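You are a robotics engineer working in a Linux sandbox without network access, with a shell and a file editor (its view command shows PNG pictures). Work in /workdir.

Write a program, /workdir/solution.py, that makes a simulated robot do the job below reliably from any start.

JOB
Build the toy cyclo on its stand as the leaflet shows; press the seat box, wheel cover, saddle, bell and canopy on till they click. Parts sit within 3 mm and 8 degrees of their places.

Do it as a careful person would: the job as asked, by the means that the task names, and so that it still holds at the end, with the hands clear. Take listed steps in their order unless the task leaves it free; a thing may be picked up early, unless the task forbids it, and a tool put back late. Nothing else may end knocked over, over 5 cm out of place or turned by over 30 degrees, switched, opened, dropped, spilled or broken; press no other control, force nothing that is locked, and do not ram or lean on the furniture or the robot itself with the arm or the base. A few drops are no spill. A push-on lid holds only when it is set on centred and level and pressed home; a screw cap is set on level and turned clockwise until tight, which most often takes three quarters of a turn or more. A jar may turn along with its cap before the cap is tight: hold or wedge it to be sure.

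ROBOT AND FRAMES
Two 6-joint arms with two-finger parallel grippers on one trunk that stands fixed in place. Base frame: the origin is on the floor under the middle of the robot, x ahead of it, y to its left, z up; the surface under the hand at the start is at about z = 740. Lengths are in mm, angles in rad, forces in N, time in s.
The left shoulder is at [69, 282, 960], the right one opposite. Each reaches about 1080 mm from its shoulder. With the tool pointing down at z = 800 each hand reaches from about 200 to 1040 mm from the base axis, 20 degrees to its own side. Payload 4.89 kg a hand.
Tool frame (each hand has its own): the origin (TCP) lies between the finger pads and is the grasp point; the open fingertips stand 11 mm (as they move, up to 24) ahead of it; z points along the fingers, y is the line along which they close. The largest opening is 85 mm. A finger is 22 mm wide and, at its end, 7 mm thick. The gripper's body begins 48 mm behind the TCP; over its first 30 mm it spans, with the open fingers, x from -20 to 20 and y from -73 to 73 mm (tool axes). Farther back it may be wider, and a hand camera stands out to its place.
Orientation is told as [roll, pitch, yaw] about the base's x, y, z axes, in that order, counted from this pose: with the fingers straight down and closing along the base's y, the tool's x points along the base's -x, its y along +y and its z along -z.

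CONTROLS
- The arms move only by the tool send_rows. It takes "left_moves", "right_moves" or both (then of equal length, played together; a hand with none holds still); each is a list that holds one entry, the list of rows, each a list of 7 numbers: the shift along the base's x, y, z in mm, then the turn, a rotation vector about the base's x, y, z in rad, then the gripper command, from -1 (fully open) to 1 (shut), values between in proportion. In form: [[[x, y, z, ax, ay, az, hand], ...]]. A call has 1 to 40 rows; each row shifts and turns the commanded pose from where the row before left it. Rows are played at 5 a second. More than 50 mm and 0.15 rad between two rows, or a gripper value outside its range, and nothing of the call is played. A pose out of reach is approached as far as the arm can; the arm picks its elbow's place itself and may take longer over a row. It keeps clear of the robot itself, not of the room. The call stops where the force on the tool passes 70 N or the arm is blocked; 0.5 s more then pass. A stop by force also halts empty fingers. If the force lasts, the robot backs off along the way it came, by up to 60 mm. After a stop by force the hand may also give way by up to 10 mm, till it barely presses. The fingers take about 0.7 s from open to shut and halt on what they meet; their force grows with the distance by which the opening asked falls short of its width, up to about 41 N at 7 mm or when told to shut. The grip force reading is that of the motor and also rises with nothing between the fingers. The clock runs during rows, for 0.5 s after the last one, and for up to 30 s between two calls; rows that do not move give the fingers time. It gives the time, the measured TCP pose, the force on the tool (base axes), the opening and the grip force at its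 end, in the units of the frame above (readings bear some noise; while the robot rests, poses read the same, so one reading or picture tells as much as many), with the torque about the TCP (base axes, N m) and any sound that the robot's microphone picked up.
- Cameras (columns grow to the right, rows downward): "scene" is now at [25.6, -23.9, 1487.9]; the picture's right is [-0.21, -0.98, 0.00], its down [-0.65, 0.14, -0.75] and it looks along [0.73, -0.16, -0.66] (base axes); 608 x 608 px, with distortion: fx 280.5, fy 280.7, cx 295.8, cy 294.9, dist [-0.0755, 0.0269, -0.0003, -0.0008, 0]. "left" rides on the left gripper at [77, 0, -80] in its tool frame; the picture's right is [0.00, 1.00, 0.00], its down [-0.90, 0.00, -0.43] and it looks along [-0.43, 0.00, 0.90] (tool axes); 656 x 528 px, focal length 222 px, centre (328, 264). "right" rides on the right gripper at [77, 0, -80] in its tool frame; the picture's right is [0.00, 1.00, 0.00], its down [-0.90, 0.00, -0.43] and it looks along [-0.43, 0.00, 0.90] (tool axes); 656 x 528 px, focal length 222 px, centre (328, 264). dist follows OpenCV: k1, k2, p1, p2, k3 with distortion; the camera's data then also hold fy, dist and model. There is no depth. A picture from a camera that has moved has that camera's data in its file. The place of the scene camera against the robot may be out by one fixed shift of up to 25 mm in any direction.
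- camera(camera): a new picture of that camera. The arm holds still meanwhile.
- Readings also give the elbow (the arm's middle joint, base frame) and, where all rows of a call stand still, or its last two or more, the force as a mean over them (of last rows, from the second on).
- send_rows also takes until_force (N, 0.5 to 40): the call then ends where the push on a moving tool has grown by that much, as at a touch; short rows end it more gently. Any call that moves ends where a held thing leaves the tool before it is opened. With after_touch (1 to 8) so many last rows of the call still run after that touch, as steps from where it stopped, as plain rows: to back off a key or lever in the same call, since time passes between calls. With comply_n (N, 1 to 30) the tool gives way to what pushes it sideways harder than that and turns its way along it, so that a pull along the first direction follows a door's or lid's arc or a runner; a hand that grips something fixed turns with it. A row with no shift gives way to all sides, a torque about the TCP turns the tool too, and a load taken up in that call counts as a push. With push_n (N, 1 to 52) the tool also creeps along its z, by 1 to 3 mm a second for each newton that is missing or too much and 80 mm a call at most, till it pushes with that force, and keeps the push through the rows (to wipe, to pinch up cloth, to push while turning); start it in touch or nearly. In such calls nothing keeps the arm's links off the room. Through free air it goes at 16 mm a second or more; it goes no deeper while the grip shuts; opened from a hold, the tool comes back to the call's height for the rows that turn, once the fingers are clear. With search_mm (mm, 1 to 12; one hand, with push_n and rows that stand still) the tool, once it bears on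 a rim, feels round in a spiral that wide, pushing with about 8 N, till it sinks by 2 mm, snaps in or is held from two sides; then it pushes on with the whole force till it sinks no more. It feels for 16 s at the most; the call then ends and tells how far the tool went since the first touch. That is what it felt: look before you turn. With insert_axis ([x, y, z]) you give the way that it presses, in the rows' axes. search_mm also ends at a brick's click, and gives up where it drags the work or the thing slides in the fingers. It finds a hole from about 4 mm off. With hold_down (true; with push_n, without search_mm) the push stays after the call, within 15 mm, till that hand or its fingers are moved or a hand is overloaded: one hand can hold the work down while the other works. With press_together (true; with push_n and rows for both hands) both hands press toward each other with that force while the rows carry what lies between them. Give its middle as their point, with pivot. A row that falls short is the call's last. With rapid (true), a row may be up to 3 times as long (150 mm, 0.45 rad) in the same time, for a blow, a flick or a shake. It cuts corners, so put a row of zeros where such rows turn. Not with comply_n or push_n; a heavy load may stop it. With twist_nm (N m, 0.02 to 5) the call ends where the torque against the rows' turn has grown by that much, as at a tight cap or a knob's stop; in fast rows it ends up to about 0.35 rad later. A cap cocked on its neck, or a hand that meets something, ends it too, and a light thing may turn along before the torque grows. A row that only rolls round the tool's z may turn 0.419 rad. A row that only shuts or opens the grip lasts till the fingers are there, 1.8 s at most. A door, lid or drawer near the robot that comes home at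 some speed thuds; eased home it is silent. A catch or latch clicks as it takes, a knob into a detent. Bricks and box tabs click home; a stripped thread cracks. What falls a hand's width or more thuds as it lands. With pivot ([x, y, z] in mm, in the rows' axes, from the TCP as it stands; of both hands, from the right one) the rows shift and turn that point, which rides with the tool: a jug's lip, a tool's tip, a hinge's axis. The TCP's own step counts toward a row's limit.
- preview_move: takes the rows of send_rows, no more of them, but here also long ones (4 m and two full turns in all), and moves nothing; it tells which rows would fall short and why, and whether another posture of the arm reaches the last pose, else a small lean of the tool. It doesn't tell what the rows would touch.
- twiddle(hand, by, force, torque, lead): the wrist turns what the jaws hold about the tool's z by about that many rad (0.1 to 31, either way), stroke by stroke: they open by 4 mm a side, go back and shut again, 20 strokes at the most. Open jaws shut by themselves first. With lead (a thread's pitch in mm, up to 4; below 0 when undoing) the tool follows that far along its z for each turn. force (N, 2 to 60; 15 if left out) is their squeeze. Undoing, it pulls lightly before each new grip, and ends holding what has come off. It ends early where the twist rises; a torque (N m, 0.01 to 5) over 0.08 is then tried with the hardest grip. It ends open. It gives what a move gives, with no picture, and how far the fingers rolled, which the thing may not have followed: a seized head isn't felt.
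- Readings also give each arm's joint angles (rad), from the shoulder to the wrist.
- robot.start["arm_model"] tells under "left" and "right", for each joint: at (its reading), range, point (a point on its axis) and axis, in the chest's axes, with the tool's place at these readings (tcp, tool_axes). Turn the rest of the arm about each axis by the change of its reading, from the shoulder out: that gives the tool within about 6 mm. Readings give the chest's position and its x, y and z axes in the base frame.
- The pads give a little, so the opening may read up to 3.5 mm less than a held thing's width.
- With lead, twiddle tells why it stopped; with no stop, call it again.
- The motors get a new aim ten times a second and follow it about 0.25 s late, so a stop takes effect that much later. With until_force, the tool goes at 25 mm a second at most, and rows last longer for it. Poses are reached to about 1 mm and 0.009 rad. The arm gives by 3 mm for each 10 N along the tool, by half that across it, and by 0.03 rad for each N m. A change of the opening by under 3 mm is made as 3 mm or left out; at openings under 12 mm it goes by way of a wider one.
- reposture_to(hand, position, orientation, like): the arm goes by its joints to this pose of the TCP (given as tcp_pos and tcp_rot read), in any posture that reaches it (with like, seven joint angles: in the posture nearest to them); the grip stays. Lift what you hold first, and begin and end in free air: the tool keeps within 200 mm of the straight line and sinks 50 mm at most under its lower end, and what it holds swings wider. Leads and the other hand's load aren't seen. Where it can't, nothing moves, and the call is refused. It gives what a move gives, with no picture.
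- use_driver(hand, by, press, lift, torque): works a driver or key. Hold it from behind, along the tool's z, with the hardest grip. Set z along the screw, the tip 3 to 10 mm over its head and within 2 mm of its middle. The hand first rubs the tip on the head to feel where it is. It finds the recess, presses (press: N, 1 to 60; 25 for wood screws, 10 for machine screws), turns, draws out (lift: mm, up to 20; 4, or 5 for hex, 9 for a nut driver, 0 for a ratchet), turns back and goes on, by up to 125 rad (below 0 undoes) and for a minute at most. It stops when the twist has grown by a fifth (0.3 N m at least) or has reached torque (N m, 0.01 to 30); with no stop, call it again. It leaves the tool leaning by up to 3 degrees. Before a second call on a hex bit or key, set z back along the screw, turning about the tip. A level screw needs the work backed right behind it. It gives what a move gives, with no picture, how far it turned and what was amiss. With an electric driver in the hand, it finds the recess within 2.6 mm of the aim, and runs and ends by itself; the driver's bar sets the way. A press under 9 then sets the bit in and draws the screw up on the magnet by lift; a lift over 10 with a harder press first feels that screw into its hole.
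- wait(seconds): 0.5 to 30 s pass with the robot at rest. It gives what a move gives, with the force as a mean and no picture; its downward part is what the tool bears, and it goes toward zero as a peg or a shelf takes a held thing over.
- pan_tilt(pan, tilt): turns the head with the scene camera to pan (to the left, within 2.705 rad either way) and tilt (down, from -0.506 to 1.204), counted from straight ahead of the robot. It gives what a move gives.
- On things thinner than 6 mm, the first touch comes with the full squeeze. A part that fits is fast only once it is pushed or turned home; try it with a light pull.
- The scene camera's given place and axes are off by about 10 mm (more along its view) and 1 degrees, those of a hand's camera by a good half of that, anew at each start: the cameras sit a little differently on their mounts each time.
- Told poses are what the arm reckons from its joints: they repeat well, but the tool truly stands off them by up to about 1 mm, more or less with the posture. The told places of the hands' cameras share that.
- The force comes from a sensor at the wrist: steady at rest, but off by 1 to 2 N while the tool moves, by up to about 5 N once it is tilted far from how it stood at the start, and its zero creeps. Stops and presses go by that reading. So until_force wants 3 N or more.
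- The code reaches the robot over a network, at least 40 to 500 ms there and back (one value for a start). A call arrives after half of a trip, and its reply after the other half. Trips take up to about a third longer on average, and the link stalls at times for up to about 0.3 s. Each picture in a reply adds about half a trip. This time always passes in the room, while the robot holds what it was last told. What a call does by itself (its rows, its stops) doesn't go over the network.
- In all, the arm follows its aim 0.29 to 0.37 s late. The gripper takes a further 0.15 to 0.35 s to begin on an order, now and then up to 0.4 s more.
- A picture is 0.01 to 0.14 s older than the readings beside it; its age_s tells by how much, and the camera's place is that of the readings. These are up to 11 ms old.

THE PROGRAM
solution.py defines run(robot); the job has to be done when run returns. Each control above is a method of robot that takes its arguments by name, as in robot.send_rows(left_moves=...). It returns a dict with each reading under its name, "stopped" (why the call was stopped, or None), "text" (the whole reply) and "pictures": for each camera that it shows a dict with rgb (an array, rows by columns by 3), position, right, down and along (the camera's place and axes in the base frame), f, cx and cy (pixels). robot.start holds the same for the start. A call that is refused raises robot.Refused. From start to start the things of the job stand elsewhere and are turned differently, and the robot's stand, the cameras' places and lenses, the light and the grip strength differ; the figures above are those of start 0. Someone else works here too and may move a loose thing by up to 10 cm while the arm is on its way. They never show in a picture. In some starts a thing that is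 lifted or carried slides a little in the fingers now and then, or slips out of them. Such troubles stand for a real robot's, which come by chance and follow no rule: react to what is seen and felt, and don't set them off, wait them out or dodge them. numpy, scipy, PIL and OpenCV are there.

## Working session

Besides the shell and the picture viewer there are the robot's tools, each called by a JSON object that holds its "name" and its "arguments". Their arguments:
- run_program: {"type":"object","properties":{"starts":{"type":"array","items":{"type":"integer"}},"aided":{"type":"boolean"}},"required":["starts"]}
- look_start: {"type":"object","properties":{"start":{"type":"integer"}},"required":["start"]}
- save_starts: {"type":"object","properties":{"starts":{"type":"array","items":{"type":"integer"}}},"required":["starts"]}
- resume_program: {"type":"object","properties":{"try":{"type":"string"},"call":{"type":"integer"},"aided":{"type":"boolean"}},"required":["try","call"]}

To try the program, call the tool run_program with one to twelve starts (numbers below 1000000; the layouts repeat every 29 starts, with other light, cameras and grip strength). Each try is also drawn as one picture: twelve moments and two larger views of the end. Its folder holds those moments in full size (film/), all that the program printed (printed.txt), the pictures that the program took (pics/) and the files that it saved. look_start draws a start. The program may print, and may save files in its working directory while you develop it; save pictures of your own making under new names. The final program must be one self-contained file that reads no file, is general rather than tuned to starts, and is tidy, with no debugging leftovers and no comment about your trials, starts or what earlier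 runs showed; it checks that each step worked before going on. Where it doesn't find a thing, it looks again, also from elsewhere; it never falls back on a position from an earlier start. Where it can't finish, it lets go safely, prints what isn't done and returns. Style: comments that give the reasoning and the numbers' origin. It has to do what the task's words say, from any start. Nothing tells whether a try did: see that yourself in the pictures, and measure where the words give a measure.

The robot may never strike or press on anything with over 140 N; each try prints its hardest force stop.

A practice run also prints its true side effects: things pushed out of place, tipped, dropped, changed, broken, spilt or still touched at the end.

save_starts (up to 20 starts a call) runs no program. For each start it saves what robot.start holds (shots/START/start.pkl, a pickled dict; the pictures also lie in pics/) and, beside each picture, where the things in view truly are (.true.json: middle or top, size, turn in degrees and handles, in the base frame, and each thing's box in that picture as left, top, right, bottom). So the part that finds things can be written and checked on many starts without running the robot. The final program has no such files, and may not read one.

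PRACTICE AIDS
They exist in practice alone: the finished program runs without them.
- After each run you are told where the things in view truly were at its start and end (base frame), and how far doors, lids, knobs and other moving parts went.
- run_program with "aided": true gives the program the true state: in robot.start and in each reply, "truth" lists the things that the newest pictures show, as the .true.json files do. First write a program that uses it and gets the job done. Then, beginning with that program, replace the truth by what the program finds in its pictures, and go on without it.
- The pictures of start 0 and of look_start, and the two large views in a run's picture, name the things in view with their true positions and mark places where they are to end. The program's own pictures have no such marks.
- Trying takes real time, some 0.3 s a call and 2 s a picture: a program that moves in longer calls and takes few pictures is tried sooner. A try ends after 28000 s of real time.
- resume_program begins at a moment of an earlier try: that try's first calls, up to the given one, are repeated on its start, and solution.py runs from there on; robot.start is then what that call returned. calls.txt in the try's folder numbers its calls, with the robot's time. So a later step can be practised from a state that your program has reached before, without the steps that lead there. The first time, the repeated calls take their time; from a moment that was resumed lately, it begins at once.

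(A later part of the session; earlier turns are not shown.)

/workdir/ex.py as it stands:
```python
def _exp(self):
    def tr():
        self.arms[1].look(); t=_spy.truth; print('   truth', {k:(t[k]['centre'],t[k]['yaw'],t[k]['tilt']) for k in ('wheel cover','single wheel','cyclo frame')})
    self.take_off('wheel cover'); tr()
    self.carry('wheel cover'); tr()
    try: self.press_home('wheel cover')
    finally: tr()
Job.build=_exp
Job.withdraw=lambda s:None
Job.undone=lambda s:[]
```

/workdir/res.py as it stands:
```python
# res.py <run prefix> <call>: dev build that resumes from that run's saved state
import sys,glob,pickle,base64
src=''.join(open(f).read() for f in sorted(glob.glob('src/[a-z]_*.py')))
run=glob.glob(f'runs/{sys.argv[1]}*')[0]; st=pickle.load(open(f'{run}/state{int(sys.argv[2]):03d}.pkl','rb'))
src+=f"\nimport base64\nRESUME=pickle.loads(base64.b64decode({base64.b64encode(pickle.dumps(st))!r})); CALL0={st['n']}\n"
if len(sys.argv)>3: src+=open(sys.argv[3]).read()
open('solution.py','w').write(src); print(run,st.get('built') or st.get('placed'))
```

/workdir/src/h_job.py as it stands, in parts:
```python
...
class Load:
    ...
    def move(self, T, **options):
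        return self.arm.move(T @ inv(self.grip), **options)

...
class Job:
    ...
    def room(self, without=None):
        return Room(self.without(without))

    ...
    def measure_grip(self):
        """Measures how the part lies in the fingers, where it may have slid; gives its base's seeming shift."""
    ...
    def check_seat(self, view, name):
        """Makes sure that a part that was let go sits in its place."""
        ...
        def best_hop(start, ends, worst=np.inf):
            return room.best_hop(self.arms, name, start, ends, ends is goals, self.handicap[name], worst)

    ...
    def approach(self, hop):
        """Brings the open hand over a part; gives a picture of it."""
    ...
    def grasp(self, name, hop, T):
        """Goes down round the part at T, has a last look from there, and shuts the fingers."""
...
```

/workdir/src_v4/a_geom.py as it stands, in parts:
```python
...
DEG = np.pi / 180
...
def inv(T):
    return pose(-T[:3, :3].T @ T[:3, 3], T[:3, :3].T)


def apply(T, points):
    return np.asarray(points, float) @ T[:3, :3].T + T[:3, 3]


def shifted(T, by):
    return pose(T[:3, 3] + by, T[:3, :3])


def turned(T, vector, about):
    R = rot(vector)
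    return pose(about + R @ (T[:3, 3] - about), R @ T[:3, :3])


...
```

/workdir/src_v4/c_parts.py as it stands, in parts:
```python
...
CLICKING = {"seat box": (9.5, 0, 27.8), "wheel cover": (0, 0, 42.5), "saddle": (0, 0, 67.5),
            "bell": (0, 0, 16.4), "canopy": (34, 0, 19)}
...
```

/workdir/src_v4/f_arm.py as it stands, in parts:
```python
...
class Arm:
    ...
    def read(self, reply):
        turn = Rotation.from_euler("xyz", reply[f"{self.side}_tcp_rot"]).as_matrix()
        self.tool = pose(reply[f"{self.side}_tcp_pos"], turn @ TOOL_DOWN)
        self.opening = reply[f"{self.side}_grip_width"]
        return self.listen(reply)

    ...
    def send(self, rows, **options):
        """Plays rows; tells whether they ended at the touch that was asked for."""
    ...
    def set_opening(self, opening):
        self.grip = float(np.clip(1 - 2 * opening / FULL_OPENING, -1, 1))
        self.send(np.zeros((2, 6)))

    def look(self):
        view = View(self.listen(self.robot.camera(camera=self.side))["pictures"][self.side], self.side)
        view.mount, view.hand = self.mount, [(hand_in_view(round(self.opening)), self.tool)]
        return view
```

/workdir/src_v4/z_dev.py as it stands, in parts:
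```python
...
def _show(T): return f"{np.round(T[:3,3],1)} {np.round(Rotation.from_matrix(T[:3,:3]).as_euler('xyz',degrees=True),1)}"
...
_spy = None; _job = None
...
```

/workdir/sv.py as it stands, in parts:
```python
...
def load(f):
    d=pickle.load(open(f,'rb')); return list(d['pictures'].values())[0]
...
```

```bash
cd /workdir && cat $(ls -d runs/* | tail -1)/track.txt; awk '$1>=366 && $1<=396' runs/020_start59/track.txt
```

```text
157 right 0 0 -0.31 -0.214 -2.461 620.1 -113.1 906.0 0.4 -0.2 -0.1 66.8
158 right 0 0 0.0 0.0 0.0 620.1 -113.1 906.0 0.1 -0.5 -0.3 66.8
160 right 0 0 -0.723 0.4 -19.651 619.7 -113.2 885.6 0.0 0.0 0.4 66.8
161 right 0 0 -0.275 0.5 -49.251 619.7 -112.9 837.3 0.0 -0.2 0.5 66.8
163 right 0 0 0.0 0.0 0.0 619.7 -112.9 837.4 -0.2 -0.4 2.6 46.8
164 right 0 0 0.0 0.0 59.0 619.3 -113.2 895.8 -0.2 0.4 -0.5 46.8
165 right 0 0 -142.049 -47.195 26.68 477.5 -158.3 923.0 0.1 0.1 -0.5 46.8
166 right 0 0 -47.251 -14.842 -117.54 430.2 -172.7 804.9 -0.4 0.1 0.1 46.8
168 right 0 0 0.114 -2.387 -18.75 429.9 -175.5 786.0 0.2 -0.3 -0.2 46.8
169 right 1 0 0.414 0.413 -11.35 430.3 -175.3 776.3 0.1 0.1 0.1 46.8
170 right 0 0 0.0 0.0 0.0 430.3 -175.4 776.3 -0.1 0.1 0.0 66.8
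171 right 0 0 -0.28 0.0 69.999 429.2 -175.5 846.2 0.0 -0.1 -0.8 66.8
172 right 0 0 0.0 0.0 0.0 429.3 -175.5 846.3 0.0 0.0 -0.8 55.6
173 right 0 0 190.338 62.195 35.642 620.3 -112.9 881.7 -0.4 -0.1 0.1 55.6
174 right 0 0 -0.662 -0.405 -69.758 620.2 -112.9 812.3 -0.1 0.2 0.5 55.6
175 right 0 0 0.0 0.0 0.0 620.0 -112.9 812.2 -0.9 0.3 0.6 40.0
176 right 0 0 0.0 0.0 0.0 620.0 -112.9 812.2 -0.4 0.1 0.5 55.6
177 right 0 0 0.0 0.0 70.0 620.1 -112.7 882.0 0.2 -0.1 -0.3 55.6
179 right 0 0 -190.1 -62.3 -36.693 430.0 -175.4 845.5 -0.3 0.1 0.3 55.6
180 right 0 0 0.0 0.0 0.0 429.9 -175.3 845.4 -0.3 0.4 0.3 66.8
182 right 0 0 0.262 -0.527 -20.105 430.0 -176.3 825.1 0.1 0.2 0.7 66.8
183 right 0 0 0.164 0.473 -49.805 430.4 -176.2 775.3 -0.3 -0.3 -0.1 66.8
185 right 0 0 0.0 0.0 0.0 430.3 -176.2 775.4 0.0 -0.2 0.2 46.8
186 right 0 0 0.0 0.0 29.0 430.2 -176.3 804.2 0.2 0.5 -0.6 46.8
187 right 0 0 124.141 40.549 118.814 554.9 -134.5 923.4 -0.3 0.0 0.0 46.8
188 right 0 0 65.284 22.996 -28.398 619.9 -111.4 895.0 0.0 0.0 0.1 46.8
190 right 0 0 -0.434 -1.959 0.079 619.9 -113.3 895.1 0.2 0.4 -0.3 46.8
191 right 0 0 -0.434 -0.059 -46.021 618.4 -113.1 849.0 0.3 -0.1 -0.2 46.8
193 right 0 0 1.567 0.586 -0.18 620.3 -112.1 848.6 -0.3 0.0 -0.2 46.8
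195 right 0 0 -0.505 -0.282 0.165 620.3 -112.3 848.8 -0.3 -0.2 -0.4 46.8
196 right 0 0 -0.505 -0.082 -12.235 619.0 -112.5 836.7 0.1 -0.2 2.0 46.8
197 right 0 0 0.0 0.0 0.0 619.1 -112.4 835.6 -0.3 0.3 0.5 66.8
198 right 0 0 -0.14 -0.0 70.0 619.0 -112.4 905.8 0.1 0.6 -0.2 66.8
201 left 0 0 0.0 0.0 0.0 399.9 489.7 1060.6 -0.4 0.1 -0.4 0.0
202 left 0 0 219.597 -388.012 -183.596 620.1 101.6 877.3 0.0 -0.2 -0.5 0.0
203 left 0 0 -0.603 0.088 -13.296 618.9 101.6 864.1 -0.1 -0.3 -0.5 0.0
204 left 1 0 0.597 0.088 -16.096 619.5 101.9 854.2 0.1 0.2 -0.1 0.0
205 left 0 1 0.0 0.0 0.0 619.7 102.7 851.7 -6.5 5.3 24.8 0.0
206 right 0 0 0.0 0.0 0.0 618.0 -112.8 906.3 0.1 -0.2 0.1 0.0
207 right 0 0 1.622 -0.517 -14.681 619.2 -113.0 891.8 0.5 -0.2 0.0 0.0
208 right 0 0 0.422 -0.317 -13.181 620.3 -112.8 878.7 -0.4 0.1 0.6 0.0
209 right 1 0 -0.678 -0.517 -16.081 618.9 -112.6 867.5 0.2 -0.1 0.5 0.0
210 right 0 1 0.0 0.0 0.0 619.6 -112.7 867.1 -0.2 -0.5 7.8 0.0
211 right 0 1 0.0 0.0 0.0 619.8 -112.6 867.0 -1.5 -1.2 12.1 0.0
212 right 0 1 0.0 0.0 0.0 619.8 -112.7 866.9 -2.7 0.6 16.5 0.0
213 right 0 1 0.0 0.0 0.0 619.6 -112.8 866.0 -4.6 -0.2 21.3 0.0
214 right 0 1 0.0 0.0 0.0 619.7 -112.7 865.9 -5.9 -2.7 30.0 0.0
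215 right 0 0 0.0 0.0 60.0 619.1 -113.3 912.5 -0.3 0.0 -0.5 0.0
216 left 0 0 0.0 0.0 60.0 619.6 101.6 900.5 -0.5 0.0 -1.2 0.0
367 left 0 0 1.599 -0.591 -0.064 721.9 55.0 966.3 0.5 0.2 0.0 54.0
368 left 0 0 -0.601 0.309 -21.764 721.3 55.6 944.9 0.3 0.1 0.4 54.0
370 left 0 0 0.15 -0.318 -0.095 721.1 55.7 944.7 0.9 0.3 0.3 54.0
371 left 0 0 0.35 -0.418 -12.095 721.2 55.5 932.7 0.2 0.4 1.1 54.0
372 left 0 1 0.0 0.0 0.0 721.4 55.4 932.5 -0.4 0.1 7.9 54.0
373 left 0 1 0.0 0.0 0.0 721.7 55.1 932.4 -1.2 0.7 12.1 54.0
374 left 0 1 0.0 0.0 0.0 721.6 55.0 932.4 -0.2 0.5 15.7 54.0
375 left 0 1 0.0 0.0 0.0 721.6 55.4 930.8 -2.7 1.1 21.0 54.0
376 left 0 1 0.0 0.0 0.0 721.7 54.9 925.1 -3.0 1.6 22.6 54.0
377 left 0 1 0.0 0.0 0.0 721.5 55.4 925.3 0.1 -0.6 3.2 54.0
378 left 0 0 -0.05 0.072 0.141 721.5 54.7 925.3 -0.1 -1.5 2.8 54.0
379 left 0 0 0.0 0.0 0.0 721.4 55.7 924.3 0.5 -0.1 0.2 74.0
380 left 0 0 0.0 0.0 70.0 721.0 55.7 994.8 0.8 -0.3 -0.6 74.0
382 left 0 0 -0.622 1.075 10.715 720.6 56.5 1005.2 0.6 0.2 -0.2 74.0
383 left 0 0 0.0 0.0 0.0 720.6 56.7 1005.2 0.7 -0.1 -0.2 74.0
385 left 0 0 -0.019 6.765 -20.362 720.1 63.5 985.1 0.6 0.2 0.5 74.0
386 left 0 0 0.711 -0.035 -50.262 721.5 63.1 934.1 0.3 0.3 0.5 74.0
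387 left 0 0 0.0 0.0 0.0 721.5 63.1 934.3 0.3 0.6 0.7 54.0
389 left 0 0 -0.298 -7.418 1.022 721.1 56.1 935.5 1.5 1.4 -0.5 54.0
390 left 0 1 0.0 0.0 0.0 721.3 56.2 934.6 0.4 0.8 4.0 54.0
391 left 0 0 -0.099 -0.567 0.062 721.2 54.1 934.3 0.9 -2.4 2.7 54.0
392 left 0 0 0.0 0.0 0.0 721.2 54.2 934.3 0.5 0.3 -0.4 74.0
393 left 0 0 -0.49 0.005 69.998 720.8 55.3 1002.7 1.0 -0.2 -0.6 74.0
395 left 0 0 -0.422 1.475 2.815 720.0 56.6 1005.1 0.5 -0.1 -0.1 74.0
396 left 0 0 0.0 0.0 0.0 720.0 56.8 1005.2 0.5 -0.1 -0.2 74.0
```

```bash
cd /workdir && cat > ex0.py <<'E'
def _exp(self):
    place = self.poses["canopy"]
    hop = self.room(without="canopy").best_hop(self.arms, "canopy", place, [place], True, 0); arm=hop.arm
    def st(tag):
        v=arm.look(); print(tag,end=''); self.check_seat(v,'canopy'); t=_spy.truth; print('        ',{k:(t[k]['centre'],t[k]['tilt']) for k in ('backrest','canopy')})
    self.approach(hop); st('start')
    for ang,back,side,push in TRIALS:
        print('TRIAL',ang,back,side,push)
        self.grasp("canopy", hop, self.sagging if self.sagging is not None else place)
        seen = self.measure_grip() @ place
        self.load.move(seen, step=2)
        def rd(tag):
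            r=arm.read(arm.robot.wait(seconds=0.5)); print('    ',tag,_show(inv(seen)@self.load.pose),r[arm.side+'_contact_force'],r[arm.side+'_ft_torque'])
        rd('upright')
        if push: arm.send(np.zeros((4, 6)), push_n=push)
        T = turned(seen, ang*DEG * seen[:3, 1], apply(seen, CLICKING["canopy"]) - 10 * Z)
        T = turned(T, side*DEG * seen[:3, 0], apply(seen, CLICKING["canopy"]) - 10 * Z)
        self.load.move(shifted(T, back * seen[:3, 0] + (self.load.pose - seen)[2, 3] * Z))
        rd('leaned')
        self.load=None; self.poses['canopy']=place
        arm.set_opening(hop.end.opening); st('opened')
        arm.move(shifted(arm.tool,70*Z),step=15); st('up')
        arm.read(arm.robot.wait(seconds=10)); st('10s')
Job.build=_exp
Job.withdraw=lambda s:None
Job.undone=lambda s:[]
E
(cat ex0.py; echo "TRIALS=[(1.8,-0.5,0,2),(3.5,-0.5,0,2),(3.5,1.5,0,2),(2.5,0,0,0),(2,0,3,2),(5,0,0,4)]") > ex.py; python3 res.py 020_start59 381 ex.py
```

```text
runs/020_start59 ['frame', 'front wheel pair', 'pedal crank', 'single wheel', 'seat box', 'wheel cover', 'footrest', 'saddle', 'seat pad', 'handlebar', 'bell', 'backrest', 'canopy']
```

{"name": "resume_program", "arguments": {"try": "020_start59", "call": 381, "aided": true}}

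```text
start 59: the program ran to its end; ended at 1112 s after 93 calls; force stops 0; side effects: none; picture: runs/027_start59/film.png
truly, at the start (base frame, mm): cyclo frame middle [593.0, 361.0, 753.0], turned -63.0 degrees; front wheel pair middle [865.0, 374.0, 786.0], turned -90.0 degrees; pedal crank middle [675.0, 376.0, 786.0], turned -90.0 degrees; single wheel middle [760.0, 376.0, 786.0], turned -90.0 degrees; footrest middle [788.0, -229.0, 760.0], turned -151.0 degrees; handlebar middle [765.0, -341.0, 784.0], turned -89.0 degrees; seat pad middle [831.0, -445.0, 748.0], turned -149.0 degrees; backrest middle [946.0, -349.0, 784.0], turned 0.0 degrees; seat box middle [687.0, -480.0, 759.0], turned 24.0 degrees; wheel cover middle [897.0, 18.0, 761.0], turned -20.0 degrees; saddle middle [574.0, -230.0, 753.0], turned 1.0 degrees; bell middle [684.0, -197.0, 748.0], turned 101.0 degrees; canopy middle [911.0, 199.0, 749.0], turned -93.0 degrees
truly, at the end (base frame, mm): cyclo frame middle [720.0, 6.0, 797.0], turned -90.0 degrees; front wheel pair middle [720.0, 83.0, 795.0], turned -90.0 degrees; pedal crank middle [721.0, -23.0, 795.0], turned 90.0 degrees; single wheel middle [720.0, -113.0, 795.0], turned -90.0 degrees; footrest middle [720.0, 143.0, 820.0], turned -90.0 degrees; handlebar middle [720.0, 20.0, 844.0], turned 90.0 degrees; seat pad middle [720.0, 88.0, 836.0], turned 0.0 degrees; backrest middle [721.0, 59.0, 873.0], turned -90.0 degrees; seat box middle [720.0, 80.0, 819.0], turned -90.0 degrees; wheel cover middle [720.0, -112.0, 821.0], turned -90.0 degrees; saddle middle [720.0, -20.0, 834.0], turned -90.0 degrees; bell middle [720.0, 20.0, 888.0], turned -169.0 degrees; canopy middle [721.0, 94.0, 915.0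], turned -90.0 degrees; leaflet middle [1082.0, 101.0, 873.0], turned -93.0 degrees
0, 873.0], 4), 'canopy': ([720.0, 94.0, 915.0], 4)}
up   [428] seat canopy [-6.53 -0.25 -2.98] [ 0.07 -4.   -0.01] sup 0.97/444
         {'backrest': ([720.0, 59.0, 873.0], 4), 'canopy': ([720.0, 94.0, 915.0], 4)}
10s   [430] seat canopy [-6.55 -0.38 -3.06] [ 0.13 -3.95 -0.  ] sup 0.97/444
         {'backrest': ([720.0, 59.0, 873.0], 4), 'canopy': ([720.0, 94.0, 915.0], 4)}
TRIAL 2.5 0 0 0
     upright [-0.1  0.4  0.4] [-0.3  0.1 -0.1] [1.0, 0.6, 0.3] [-0.12, 0.0, 0.04]
     leaned [0.7 0.1 1. ] [ 0.1  1.9 -0.1] [0.0, -3.2, 0.2] [-0.36, 0.1, 0.09]
opened   [440] seat canopy [-6.54 -0.91 -2.43] [ 0.04 -4.35  0.05] sup 0.93/476
         {'backrest': ([720.0, 59.0, 873.0], 4), 'canopy': ([720.0, 94.0, 915.0], 4)}
up   [442] seat canopy [-6.38 -0.51 -3.03] [ 0.56 -4.67  0.1 ] sup 0.98/438
         {'backrest': ([720.0, 59.0, 873.0], 4), 'canopy': ([720.0, 94.0, 915.0], 4)}
10s   [444] seat canopy [-6.47 -0.48 -2.79] [ 0.34 -4.04  0.09] sup 0.97/440
         {'backrest': ([720.0, 59.0, 873.0], 4), 'canopy': ([720.0, 94.0, 915.0], 4)}
TRIAL 2 0 3 2
     upright [-0.1 -0.7 -0.5] [0.2 0.  0.1] [0.8, 1.3, 0.4] [-0.03, 0.07, 0.03]
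     leaned [ 0.7 -1.6  0.9] [1.6 1.6 0.1] [-3.8, -1.4, 4.2] [-0.27, 0.62, 0.06]
opened   [455] seat canopy [-2.81  0.29 -0.8 ] [ 0.04 -0.83 -0.11] sup 0.93/506
         {'backrest': ([721.0, 57.0, 873.0], 1), 'canopy': ([721.0, 90.0, 917.0], 1)}
up   [457] seat canopy [-2.6   0.14 -0.85] [-0.15 -0.8  -0.05] sup 0.96/443
         {'backrest': ([721.0, 57.0, 873.0], 1), 'canopy': ([721.0, 90.0, 917.0], 1)}
10s   [459] seat canopy [-2.57  0.18 -0.94] [-0.26 -0.94 -0.12] sup 0.96/444
         {'backrest': ([721.0, 57.0, 873.0], 1), 'canopy': ([721.0, 90.0, 917.0], 1)}
TRIAL 5 0 0 4
     upright [-0.2 -0.2 -0.4] [-0.   0.3  0.2] [0.4, 2.0, 0.1] [0.16, 0.04, 0.02]
     leaned [2.  0.  1.7] [0.  4.  0.3] [-0.1, -2.7, 1.6] [-0.42, -0.01, 0.04]
opened   [470] seat canopy [-6.65 -0.36 -2.46] [-0.11 -4.06  0.07] sup 0.94/508
         {'backrest': ([721.0, 59.0, 873.0], 4), 'canopy': ([721.0, 94.0, 915.0], 4)}
up   [472] seat canopy [-6.59 -0.17 -3.03] [ 0.3  -4.07 -0.02] sup 0.97/432
         {'backrest': ([721.0, 59.0, 873.0], 4), 'canopy': ([721.0, 94.0, 915.0], 4)}
10s   [474] seat canopy [-6.58 -0.13 -3.04] [ 0.18 -4.08 -0.01] sup 0.97/432
         {'backrest': ([721.0, 59.0, 873.0], 4), 'canopy': ([721.0, 94.0, 915.0], 4)}
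The cyclo is built.
calls 474 sim 1112s real 195s off: ['backrest [0.6 3.8 0.5] tilt 4', 'canopy [ 0.6  7.2 -2.5] tilt 4']
```

```bash
cd /workdir && cat $(ls -d runs/* | tail -1)/printed.txt | cut -c1-200
```

```text
start   [385] seat canopy [-6.39 -0.05 -2.8 ] [ 0.08 -4.19  0.07] sup 0.96/404
         {'backrest': ([721.0, 58.0, 873.0], 4), 'canopy': ([721.0, 93.0, 915.0], 4)}
TRIAL 1.8 -0.5 0 2
     upright [-0.3  0.1 -0.4] [-0.   0.2 -0.1] [0.0, 0.3, 0.5] [-0.08, 0.0, 0.02]
     leaned [-0.1 -0.1  0.3] [-0.   1.2  0. ] [0.5, -1.5, 0.4] [-0.37, 0.07, 0.06]
opened   [396] seat canopy [-6.67 -0.74 -2.52] [ 0.01 -3.89 -0.02] sup 0.93/478
         {'backrest': ([720.0, 59.0, 873.0], 4), 'canopy': ([720.0, 94.0, 915.0], 4)}
up   [398] seat canopy [-6.78 -0.49 -2.31] [ 0.41 -3.37  0.06] sup 0.96/446
         {'backrest': ([720.0, 59.0, 873.0], 4), 'canopy': ([720.0, 94.0, 915.0], 4)}
10s   [400] seat canopy [-6.76 -0.45 -2.27] [ 0.28 -3.75  0.03] sup 0.96/443
         {'backrest': ([720.0, 59.0, 873.0], 4), 'canopy': ([720.0, 94.0, 915.0], 4)}
TRIAL 3.5 -0.5 0 2
     upright [-0.  -0.4 -0.1] [ 0.3 -0.3  0.1] [0.8, 1.0, 0.0] [-0.06, 0.07, 0.02]
     leaned [0.7 0.3 1. ] [ 0.   3.1 -0.2] [0.5, -2.7, 2.5] [-0.29, 0.04, 0.07]
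opened   [411] seat canopy [-6.69 -0.85 -2.5 ] [ 0.07 -3.91  0.  ] sup 0.93/513
         {'backrest': ([720.0, 59.0, 873.0], 4), 'canopy': ([720.0, 94.0, 915.0], 4)}
up   [413] seat canopy [-6.5  -0.5  -2.89] [ 0.74 -4.23  0.07] sup 0.97/441
         {'backrest': ([720.0, 59.0, 873.0], 4), 'canopy': ([720.0, 94.0, 915.0], 4)}
10s   [415] seat canopy [-6.65 -0.44 -2.67] [ 0.76 -3.6   0.07] sup 0.97/441
         {'backrest': ([720.0, 59.0, 873.0], 4), 'canopy': ([720.0, 94.0, 915.0], 4)}
TRIAL 3.5 1.5 0 2
     upright [-0.1 -0.1  0.2] [0.1 0.2 0.2] [0.6, 1.1, -0.4] [-0.08, 0.07, 0.04]
     leaned [3.  0.2 1. ] [0.2 2.8 0.1] [-0.2, -2.6, 2.7] [-0.33, 0.03, 0.06]
opened   [426] seat canopy [-6.65 -0.59 -2.56] [-0.15 -3.89  0.06] sup 0.94/512
         {'backrest': ([720.0, 59.0, 873.0], 4), 'canopy': ([720.0, 94.0, 915.0], 4)}
up   [428] seat canopy [-6.53 -0.25 -2.98] [ 0.07 -4.   -0.01] sup 0.97/444
         {'backrest': ([720.0, 59.0, 873.0], 4), 'canopy': ([720.0, 94.0, 915.0], 4)}
10s   [430] seat canopy [-6.55 -0.38 -3.06] [ 0.13 -3.95 -0.  ] sup 0.97/444
         {'backrest': ([720.0, 59.0, 873.0], 4), 'canopy': ([720.0, 94.0, 915.0], 4)}
TRIAL 2.5 0 0 0
     upright [-0.1  0.4  0.4] [-0.3  0.1 -0.1] [1.0, 0.6, 0.3] [-0.12, 0.0, 0.04]
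     leaned [0.7 0.1 1. ] [ 0.1  1.9 -0.1] [0.0, -3.2, 0.2] [-0.36, 0.1, 0.09]
opened   [440] seat canopy [-6.54 -0.91 -2.43] [ 0.04 -4.35  0.05] sup 0.93/476
         {'backrest': ([720.0, 59.0, 873.0], 4), 'canopy': ([720.0, 94.0, 915.0], 4)}
up   [442] seat canopy [-6.38 -0.51 -3.03] [ 0.56 -4.67  0.1 ] sup 0.98/438
         {'backrest': ([720.0, 59.0, 873.0], 4), 'canopy': ([720.0, 94.0, 915.0], 4)}
10s   [444] seat canopy [-6.47 -0.48 -2.79] [ 0.34 -4.04  0.09] sup 0.97/440
         {'backrest': ([720.0, 59.0, 873.0], 4), 'canopy': ([720.0, 94.0, 915.0], 4)}
TRIAL 2 0 3 2
     upright [-0.1 -0.7 -0.5] [0.2 0.  0.1] [0.8, 1.3, 0.4] [-0.03, 0.07, 0.03]
     leaned [ 0.7 -1.6  0.9] [1.6 1.6 0.1] [-3.8, -1.4, 4.2] [-0.27, 0.62, 0.06]
opened   [455] seat canopy [-2.81  0.29 -0.8 ] [ 0.04 -0.83 -0.11] sup 0.93/506
         {'backrest': ([721.0, 57.0, 873.0], 1), 'canopy': ([721.0, 90.0, 917.0], 1)}
up   [457] seat canopy [-2.6   0.14 -0.85] [-0.15 -0.8  -0.05] sup 0.96/443
         {'backrest': ([721.0, 57.0, 873.0], 1), 'canopy': ([721.0, 90.0, 917.0], 1)}
10s   [459] seat canopy [-2.57  0.18 -0.94] [-0.26 -0.94 -0.12] sup 0.96/444
         {'backrest': ([721.0, 57.0, 873.0], 1), 'canopy': ([721.0, 90.0, 917.0], 1)}
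TRIAL 5 0 0 4
     upright [-0.2 -0.2 -0.4] [-0.   0.3  0.2] [0.4, 2.0, 0.1] [0.16, 0.04, 0.02]
     leaned [2.  0.  1.7] [0.  4.  0.3] [-0.1, -2.7, 1.6] [-0.42, -0.01, 0.04]
opened   [470] seat canopy [-6.65 -0.36 -2.46] [-0.11 -4.06  0.07] sup 0.94/508
         {'backrest': ([721.0, 59.0, 873.0], 4), 'canopy': ([721.0, 94.0, 915.0], 4)}
up   [472] seat canopy [-6.59 -0.17 -3.03] [ 0.3  -4.07 -0.02] sup 0.97/432
         {'backrest': ([721.0, 59.0, 873.0], 4), 'canopy': ([721.0, 94.0, 915.0], 4)}
10s   [474] seat canopy [-6.58 -0.13 -3.04] [ 0.18 -4.08 -0.01] sup 0.97/432
         {'backrest': ([721.0, 59.0, 873.0], 4), 'canopy': ([721.0, 94.0, 915.0], 4)}
The cyclo is built.
calls 474 sim 1112s real 195s off: ['backrest [0.6 3.8 0.5] tilt 4', 'canopy [ 0.6  7.2 -2.5] tilt 4']
```

```bash
cd /workdir && cat > ex0.py <<'E'
def _exp(self):
    place = self.poses["canopy"]
    hop = self.room(without="canopy").best_hop(self.arms, "canopy", place, [place], True, 0); arm=hop.arm
    def st(tag):
        v=arm.look(); print(tag,end=''); self.check_seat(v,'canopy')
    self.approach(hop); st('start')
    for ang,back,side,aside,yaw,push in TRIALS:
        self.grasp("canopy", hop, self.sagging if self.sagging is not None else place)
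        seen = self.measure_grip() @ place
        self.load.move(seen, step=2)
        if push: arm.send(np.zeros((4, 6)), push_n=push)
        T = turned(seen, DEG*seen[:3,:3]@(side,ang,yaw), apply(seen, CLICKING["canopy"]) - 10 * Z)
        self.load.move(shifted(T, seen[:3,:3]@(back,aside,0) + (self.load.pose - seen)[2, 3] * Z))
        r=arm.read(arm.robot.wait(seconds=0.5)); print('T',(ang,back,side,aside,yaw,push),_show(inv(seen)@self.load.pose),r[arm.side+'_contact_force'],r[arm.side+'_ft_torque'])
        self.load=None; self.poses['canopy']=place
        arm.set_opening(hop.end.opening)
        arm.move(shifted(arm.tool,50*Z),step=15); st('   ->')
Job.build=_exp
Job.withdraw=lambda s:None
Job.undone=lambda s:[]
E
(cat ex0.py; echo "TRIALS=[(2,0,3,0,0,2),(2,0,-3,0,0,2),(0,0,3,0,0,2),(0,0,-3,0,0,2),(1.5,0,1.5,0,0,2),(1.5,0,-1.5,0,0,2),(1.5,0,0,0,4,2),(1.5,0,0,0,-4,2),(1.5,0,0,2.5,0,2),(1.5,0,0,-2.5,0,2),(2,0,0,0,0,8),(2,0,3,0,0,2),(2,0,-3,0,0,2),(3,0,3,0,0,0),(3,0,-3,0,0,0),(1,-1,0,0,0,0)]") > ex.py; python3 res.py 020_start59 381 ex.py
```

```text
runs/020_start59 ['frame', 'front wheel pair', 'pedal crank', 'single wheel', 'seat box', 'wheel cover', 'footrest', 'saddle', 'seat pad', 'handlebar', 'bell', 'backrest', 'canopy']
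```

{"name": "resume_program", "arguments": {"try": "020_start59", "call": 381, "aided": true}}

```text
start 59: the program ran to its end; ended at 1202 s after 177 calls; force stops 0; side effects: none; picture: runs/028_start59/film.png
truly, at the start (base frame, mm): cyclo frame middle [593.0, 361.0, 753.0], turned -63.0 degrees; front wheel pair middle [865.0, 374.0, 786.0], turned -90.0 degrees; pedal crank middle [675.0, 376.0, 786.0], turned -90.0 degrees; single wheel middle [760.0, 376.0, 786.0], turned -90.0 degrees; footrest middle [788.0, -229.0, 760.0], turned -151.0 degrees; handlebar middle [765.0, -341.0, 784.0], turned -89.0 degrees; seat pad middle [831.0, -445.0, 748.0], turned -149.0 degrees; backrest middle [946.0, -349.0, 784.0], turned 0.0 degrees; seat box middle [687.0, -480.0, 759.0], turned 24.0 degrees; wheel cover middle [897.0, 18.0, 761.0], turned -20.0 degrees; saddle middle [574.0, -230.0, 753.0], turned 1.0 degrees; bell middle [684.0, -197.0, 748.0], turned 101.0 degrees; canopy middle [911.0, 199.0, 749.0], turned -93.0 degrees
truly, at the end (base frame, mm): cyclo frame middle [720.0, 6.0, 797.0], turned -90.0 degrees; front wheel pair middle [720.0, 83.0, 795.0], turned -90.0 degrees; pedal crank middle [721.0, -23.0, 795.0], turned 90.0 degrees; single wheel middle [720.0, -113.0, 795.0], turned -90.0 degrees; footrest middle [720.0, 143.0, 820.0], turned -90.0 degrees; handlebar middle [720.0, 20.0, 844.0], turned 90.0 degrees; seat pad middle [720.0, 88.0, 836.0], turned 0.0 degrees; backrest middle [720.0, 59.0, 873.0], turned -90.0 degrees; seat box middle [720.0, 80.0, 819.0], turned -90.0 degrees; wheel cover middle [720.0, -112.0, 821.0], turned -90.0 degrees; saddle middle [720.0, -20.0, 834.0], turned -90.0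 degrees; bell middle [720.0, 20.0, 888.0], turned -169.0 degrees; canopy middle [720.0, 94.0, 915.0], turned -90.0 degrees; leaflet middle [1082.0, 101.0, 873.0], turned -93.0 degrees
.2] [2.  0.  0.3] [-2.0, 0.3, 5.1] [0.0, 0.53, 0.02]
   ->   [418] seat canopy [-6.49 -0.06 -2.78] [ 0.09 -4.04  0.14] sup 0.95/459
T (0, 0, -3, 0, 0, 2) [-0.2  1.1 -0.2] [-1.8  0.1  0.1] [4.2, 0.8, 2.5] [-0.01, -0.4, 0.05]
   ->   [429] seat canopy [-6.46 -0.86 -2.68] [ 0.43 -3.84  0.07] sup 0.94/450
T (1.5, 0, 1.5, 0, 0, 2) [ 0.7 -0.5  0. ] [ 0.7  1.1 -0.1] [-2.0, -0.9, 5.2] [-0.21, 0.48, 0.04]
   ->   [440] seat canopy [-6.37 -0.12 -2.96] [ 0.4  -4.48  0.01] sup 0.95/482
T (1.5, 0, -1.5, 0, 0, 2) [0.9 0.9 0.1] [-0.8  1.  -0.1] [0.3, -2.2, 3.1] [-0.33, -0.18, 0.03]
   ->   [451] seat canopy [-2.75 -0.28 -1.34] [ 0.21 -1.76  0.1 ] sup 0.95/481
T (1.5, 0, 0, 0, 4, 2) [-0.3 -1.2  0. ] [-0.1  1.2  2.3] [0.2, 1.7, 3.0] [-0.17, 0.14, -0.94]
   ->   [462] seat canopy [-0.78 -0.68 -0.37] [ 0.17 -0.1   1.23] sup 0.95/604
T (1.5, 0, 0, 0, -4, 2) [-0.2  1.6  0. ] [-0.1  1.4 -2.2] [0.2, 2.6, 3.4] [-0.12, -0.12, 1.07]
   ->   [473] seat canopy [-2.98 -0.31 -1.19] [ 0.26 -1.48 -0.65] sup 0.95/482
T (1.5, 0, 0, 2.5, 0, 2) [ 0.5  0.9 -0. ] [-0.5  1.2  0. ] [-2.8, -1.6, 4.3] [-0.3, 0.32, 0.05]
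   ->   [484] seat canopy [-6.47 -0.21 -2.81] [ 0.36 -4.08  0.16] sup 0.96/485
T (1.5, 0, 0, -2.5, 0, 2) [ 0.5 -1.2  0.2] [ 0.4  1.2 -0.1] [3.9, -0.7, 1.4] [-0.15, -0.3, 0.04]
   ->   [495] seat canopy [-1.96  0.05 -0.88] [ 0.57 -0.98 -0.82] sup 0.96/482
T (2, 0, 0, 0, 0, 8) [0.2 0.2 0.1] [-0.   1.4  0.1] [-0.1, -1.1, 8.0] [-0.19, 0.14, 0.02]
   ->   [506] seat canopy [-6.39 -0.24 -2.74] [-0.35 -3.83  0.07] sup 0.96/488
T (2, 0, 3, 0, 0, 2) [ 0.8 -0.8  1.3] [ 1.8  1.9 -0.3] [-4.5, -0.2, 4.8] [-0.14, 0.73, 0.05]
   ->   [517] seat canopy [-2.69  0.02 -1.03] [-0.07 -1.84 -0.25] sup 0.96/481
T (2, 0, -3, 0, 0, 2) [0.6 0.9 0.7] [-2.   1.3  0.1] [1.7, -2.2, 2.9] [-0.21, -0.21, 0.01]
   ->   [528] seat canopy [-3.03 -1.16 -0.71] [ 0.31 -0.95  0.35] sup 0.95/463
T (3, 0, 3, 0, 0, 0) [ 1.2 -1.5  1.7] [2.  2.2 0. ] [-3.1, -1.1, 0.7] [-0.27, 0.52, 0.05]
   ->   [538] seat canopy [-3.88  0.22 -1.97] [-0.04 -2.82 -0.38] sup 0.95/440
T (3, 0, -3, 0, 0, 0) [1.1 1.1 2.4] [-2.4  2.4  0.2] [3.1, -2.5, 0.3] [-0.37, -0.19, 0.07]
   ->   [548] seat canopy [-6.4  -0.39 -2.75] [ 0.33 -4.64 -0.  ] sup 0.96/465
T (1, -1, 0, 0, 0, 0) [ 0.3  0.1 -0.2] [-0.   0.3 -0.3] [0.6, -2.7, -0.2] [-0.31, 0.06, 0.09]
   ->   [558] seat canopy [-6.46 -0.27 -2.67] [ 0.25 -3.95  0.12] sup 0.95/450
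The cyclo is built.
calls 558 sim 1201s real 359s off: ['backrest [-0.4  3.8  0.5] tilt 4', 'canopy [-0.4  7.2 -2.5] tilt 4']
```

```bash
cd /workdir && cat $(ls -d runs/* | tail -1)/printed.txt | cut -c1-200
```

```text
start   [385] seat canopy [-6.38 -0.14 -2.5 ] [ 0.24 -3.43  0.13] sup 0.96/405
T (2, 0, 3, 0, 0, 2) [ 0.4 -0.9  0.6] [ 1.9  1.3 -0. ] [-1.6, -1.4, 1.5] [-0.22, 0.32, 0.05]
   ->   [396] seat canopy [-6.44  0.04 -2.91] [ 0.21 -4.39  0.17] sup 0.96/489
T (2, 0, -3, 0, 0, 2) [0.8 1.2 1. ] [-1.9  1.5  0.1] [3.2, -1.1, 3.3] [-0.23, -0.32, 0.0]
   ->   [407] seat canopy [-3.12 -1.04 -1.38] [ 0.51 -1.87  0.43] sup 0.95/479
T (0, 0, 3, 0, 0, 2) [-0.3 -2.1  0.2] [2.  0.  0.3] [-2.0, 0.3, 5.1] [0.0, 0.53, 0.02]
   ->   [418] seat canopy [-6.49 -0.06 -2.78] [ 0.09 -4.04  0.14] sup 0.95/459
T (0, 0, -3, 0, 0, 2) [-0.2  1.1 -0.2] [-1.8  0.1  0.1] [4.2, 0.8, 2.5] [-0.01, -0.4, 0.05]
   ->   [429] seat canopy [-6.46 -0.86 -2.68] [ 0.43 -3.84  0.07] sup 0.94/450
T (1.5, 0, 1.5, 0, 0, 2) [ 0.7 -0.5  0. ] [ 0.7  1.1 -0.1] [-2.0, -0.9, 5.2] [-0.21, 0.48, 0.04]
   ->   [440] seat canopy [-6.37 -0.12 -2.96] [ 0.4  -4.48  0.01] sup 0.95/482
T (1.5, 0, -1.5, 0, 0, 2) [0.9 0.9 0.1] [-0.8  1.  -0.1] [0.3, -2.2, 3.1] [-0.33, -0.18, 0.03]
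   ->   [451] seat canopy [-2.75 -0.28 -1.34] [ 0.21 -1.76  0.1 ] sup 0.95/481
T (1.5, 0, 0, 0, 4, 2) [-0.3 -1.2  0. ] [-0.1  1.2  2.3] [0.2, 1.7, 3.0] [-0.17, 0.14, -0.94]
   ->   [462] seat canopy [-0.78 -0.68 -0.37] [ 0.17 -0.1   1.23] sup 0.95/604
T (1.5, 0, 0, 0, -4, 2) [-0.2  1.6  0. ] [-0.1  1.4 -2.2] [0.2, 2.6, 3.4] [-0.12, -0.12, 1.07]
   ->   [473] seat canopy [-2.98 -0.31 -1.19] [ 0.26 -1.48 -0.65] sup 0.95/482
T (1.5, 0, 0, 2.5, 0, 2) [ 0.5  0.9 -0. ] [-0.5  1.2  0. ] [-2.8, -1.6, 4.3] [-0.3, 0.32, 0.05]
   ->   [484] seat canopy [-6.47 -0.21 -2.81] [ 0.36 -4.08  0.16] sup 0.96/485
T (1.5, 0, 0, -2.5, 0, 2) [ 0.5 -1.2  0.2] [ 0.4  1.2 -0.1] [3.9, -0.7, 1.4] [-0.15, -0.3, 0.04]
   ->   [495] seat canopy [-1.96  0.05 -0.88] [ 0.57 -0.98 -0.82] sup 0.96/482
T (2, 0, 0, 0, 0, 8) [0.2 0.2 0.1] [-0.   1.4  0.1] [-0.1, -1.1, 8.0] [-0.19, 0.14, 0.02]
   ->   [506] seat canopy [-6.39 -0.24 -2.74] [-0.35 -3.83  0.07] sup 0.96/488
T (2, 0, 3, 0, 0, 2) [ 0.8 -0.8  1.3] [ 1.8  1.9 -0.3] [-4.5, -0.2, 4.8] [-0.14, 0.73, 0.05]
   ->   [517] seat canopy [-2.69  0.02 -1.03] [-0.07 -1.84 -0.25] sup 0.96/481
T (2, 0, -3, 0, 0, 2) [0.6 0.9 0.7] [-2.   1.3  0.1] [1.7, -2.2, 2.9] [-0.21, -0.21, 0.01]
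   ->   [528] seat canopy [-3.03 -1.16 -0.71] [ 0.31 -0.95  0.35] sup 0.95/463
T (3, 0, 3, 0, 0, 0) [ 1.2 -1.5  1.7] [2.  2.2 0. ] [-3.1, -1.1, 0.7] [-0.27, 0.52, 0.05]
   ->   [538] seat canopy [-3.88  0.22 -1.97] [-0.04 -2.82 -0.38] sup 0.95/440
T (3, 0, -3, 0, 0, 0) [1.1 1.1 2.4] [-2.4  2.4  0.2] [3.1, -2.5, 0.3] [-0.37, -0.19, 0.07]
   ->   [548] seat canopy [-6.4  -0.39 -2.75] [ 0.33 -4.64 -0.  ] sup 0.96/465
T (1, -1, 0, 0, 0, 0) [ 0.3  0.1 -0.2] [-0.   0.3 -0.3] [0.6, -2.7, -0.2] [-0.31, 0.06, 0.09]
   ->   [558] seat canopy [-6.46 -0.27 -2.67] [ 0.25 -3.95  0.12] sup 0.95/450
The cyclo is built.
calls 558 sim 1201s real 359s off: ['backrest [-0.4  3.8  0.5] tilt 4', 'canopy [-0.4  7.2 -2.5] tilt 4']
```

```bash
cd /workdir && (cat ex0.py; echo "TRIALS=[(1.5,0,0,0,3,2),(1.5,0,0,0,-3,2),(0,0,0,0,3,2),(0,0,0,0,-3,2),(1.5,0,0,0,2,2),(1.5,0,0,0,-2,2),(1.5,0,0,0,4,2),(1.5,0,0,0,-4,2),(1.5,0,0,0,3,0),(1.5,0,0,0,-3,0),(2.5,0,0,0,3,2),(2.5,0,0,0,-3,2),(1.5,0,1.5,0,3,2),(1.5,0,-1.5,0,3,2),(0.7,0,0,0,3,4),(0.7,0,0,0,-3,4),(1.5,0,0,0,3,2),(1.5,0,0,0,3,2)]") > ex.py; python3 res.py 020_start59 381 ex.py
```

```text
runs/020_start59 ['frame', 'front wheel pair', 'pedal crank', 'single wheel', 'seat box', 'wheel cover', 'footrest', 'saddle', 'seat pad', 'handlebar', 'bell', 'backrest', 'canopy']
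```

{"name": "resume_program", "arguments": {"try": "020_start59", "call": 381, "aided": true}}

```text
start 59: the program ran to its end; ended at 1235 s after 200 calls; force stops 0; side effects: none; picture: runs/029_start59/film.png
truly, at the start (base frame, mm): cyclo frame middle [593.0, 361.0, 753.0], turned -63.0 degrees; front wheel pair middle [865.0, 374.0, 786.0], turned -90.0 degrees; pedal crank middle [675.0, 376.0, 786.0], turned -90.0 degrees; single wheel middle [760.0, 376.0, 786.0], turned -90.0 degrees; footrest middle [788.0, -229.0, 760.0], turned -151.0 degrees; handlebar middle [765.0, -341.0, 784.0], turned -89.0 degrees; seat pad middle [831.0, -445.0, 748.0], turned -149.0 degrees; backrest middle [946.0, -349.0, 784.0], turned 0.0 degrees; seat box middle [687.0, -480.0, 759.0], turned 24.0 degrees; wheel cover middle [897.0, 18.0, 761.0], turned -20.0 degrees; saddle middle [574.0, -230.0, 753.0], turned 1.0 degrees; bell middle [684.0, -197.0, 748.0], turned 101.0 degrees; canopy middle [911.0, 199.0, 749.0], turned -93.0 degrees
truly, at the end (base frame, mm): cyclo frame middle [720.0, 6.0, 797.0], turned -90.0 degrees; front wheel pair middle [720.0, 83.0, 795.0], turned -90.0 degrees; pedal crank middle [721.0, -23.0, 795.0], turned 90.0 degrees; single wheel middle [721.0, -113.0, 795.0], turned -90.0 degrees; footrest middle [720.0, 143.0, 820.0], turned -90.0 degrees; handlebar middle [720.0, 20.0, 844.0], turned 91.0 degrees; seat pad middle [720.0, 88.0, 836.0], turned 0.0 degrees; backrest middle [720.0, 56.0, 872.0], turned -89.0 degrees; seat box middle [720.0, 80.0, 819.0], turned -90.0 degrees; wheel cover middle [721.0, -113.0, 821.0], turned -90.0 degrees; saddle middle [720.0, -21.0, 834.0], turned -89.0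 degrees; bell middle [720.0, 20.0, 888.0], turned -169.0 degrees; canopy middle [719.0, 89.0, 917.0], turned -89.0 degrees; leaflet middle [1082.0, 101.0, 873.0], turned -93.0 degrees
2.2] [-1.3, 1.4, 3.0] [-0.2, 0.28, -0.73]
   ->   [462] seat canopy [-3.5  -0.37 -1.65] [-0.03 -2.41  0.62] sup 0.95/465
T (1.5, 0, 0, 0, -4, 2) [-0.3  1.6 -0.1] [ 0.1  1.2 -2.5] [0.8, 1.8, 2.5] [-0.24, -0.11, 0.96]
   ->   [473] seat canopy [-0.47 -0.05 -0.31] [ 0.18 -0.07 -1.18] sup 0.94/588
T (1.5, 0, 0, 0, 3, 0) [ 0.5 -1.4  0.3] [0.2 1.2 1.9] [-1.0, 0.5, 0.3] [-0.29, 0.3, -0.48]
   ->   [483] seat canopy [-6.42 -0.07 -2.7 ] [-0.05 -3.89  0.05] sup 0.96/490
T (1.5, 0, 0, 0, -3, 0) [0.2 1.6 0.6] [-0.2  1.1 -2.1] [-0.3, -0.1, 0.0] [-0.28, -0.02, 0.65]
   ->   [493] seat canopy [-6.4  -0.22 -2.78] [ 0.2  -4.39 -0.01] sup 0.95/479
T (2.5, 0, 0, 0, 3, 2) [ 0.4 -1.8  0.3] [-0.1  2.1  2.4] [-0.2, -0.9, 3.1] [-0.36, 0.15, -0.38]
   ->   [504] seat canopy [-2.39 -1.04 -1.21] [-0.06 -1.82  0.82] sup 0.95/485
   [508] grip [ 2.96 -0.67  0.71] [ 0.03 -0.59 -0.73] shift [-0.39  0.1   0.27] sup 0.87/281 of 608
T (2.5, 0, 0, 0, -3, 2) [0.5 1.4 0.5] [-0.2  1.9 -1.9] [0.2, 1.7, 3.4] [-0.13, 0.11, 0.7]
   ->   [515] seat canopy [-6.48 -0.19 -2.76] [ 0.15 -4.29 -0.01] sup 0.96/469
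T (1.5, 0, 1.5, 0, 3, 2) [ 0.  -1.9 -0.6] [1.1 1.1 2.2] [-1.2, 0.5, 3.4] [-0.23, 0.52, -0.4]
   ->   [526] seat canopy [-0.92 -0.87 -0.36] [ 0.14 -0.22  1.19] sup 0.96/602
   [530] grip [ 1.09 -1.12  0.2 ] [ 0.05 -0.19 -0.75] shift [0.04 0.13 0.47] sup 0.90/237 of 477
T (1.5, 0, -1.5, 0, 3, 2) [-0.1 -1.1  0.2] [-0.6  1.1  2.2] [1.7, 0.8, 3.5] [-0.11, -0.21, -0.45]
   ->   [537] seat canopy [-0.75 -0.85 -0.39] [ 0.12 -0.07  1.23] sup 0.95/590
   [541] grip [ 0.97 -1.46  0.38] [ 0.24 -0.17 -1.3 ] shift [-0.25  0.1   0.26] sup 0.91/241 of 480
T (0.7, 0, 0, 0, 3, 4) [-0.4 -1.1 -0.4] [0.1 0.4 2.1] [-1.0, 1.7, 4.2] [-0.06, 0.23, -0.31]
   ->   [548] seat canopy [-0.4 -0.9 -0.4] [ 0.27 -0.3   1.36] sup 0.95/603
T (0.7, 0, 0, 0, -3, 4) [-0.2  1.1 -0.3] [-0.2  0.4 -2. ] [-1.6, 1.7, 4.4] [-0.11, 0.45, 0.61]
   ->   [559] seat canopy [-0.73  0.43 -0.35] [ 0.34 -0.33 -1.05] sup 0.94/595
T (1.5, 0, 0, 0, 3, 2) [-0.2 -1.7 -0. ] [0.1 1.1 2.2] [0.0, 1.3, 2.8] [-0.18, 0.01, -0.46]
   ->   [570] seat canopy [-1.62 -1.14 -1.1 ] [-0.1  -1.51  1.  ] sup 0.96/472
   [574] grip [ 1.97 -1.12  0.68] [ 0.13 -0.55 -1.35] shift [-0.19  0.08  0.05] sup 0.88/291 of 606
T (1.5, 0, 0, 0, 3, 2) [-0.  -1.7  0.6] [0.4 1.3 2.2] [0.2, 1.0, 0.3] [-0.12, 0.17, -0.35]
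   ->   [581] seat canopy [-1.56 -0.71 -0.87] [ 0.13 -0.77  1.05] sup 0.96/477
The cyclo is built.
calls 581 sim 1235s real 397s off: ['canopy [-1.4  2.2 -0.5] tilt 1']
```

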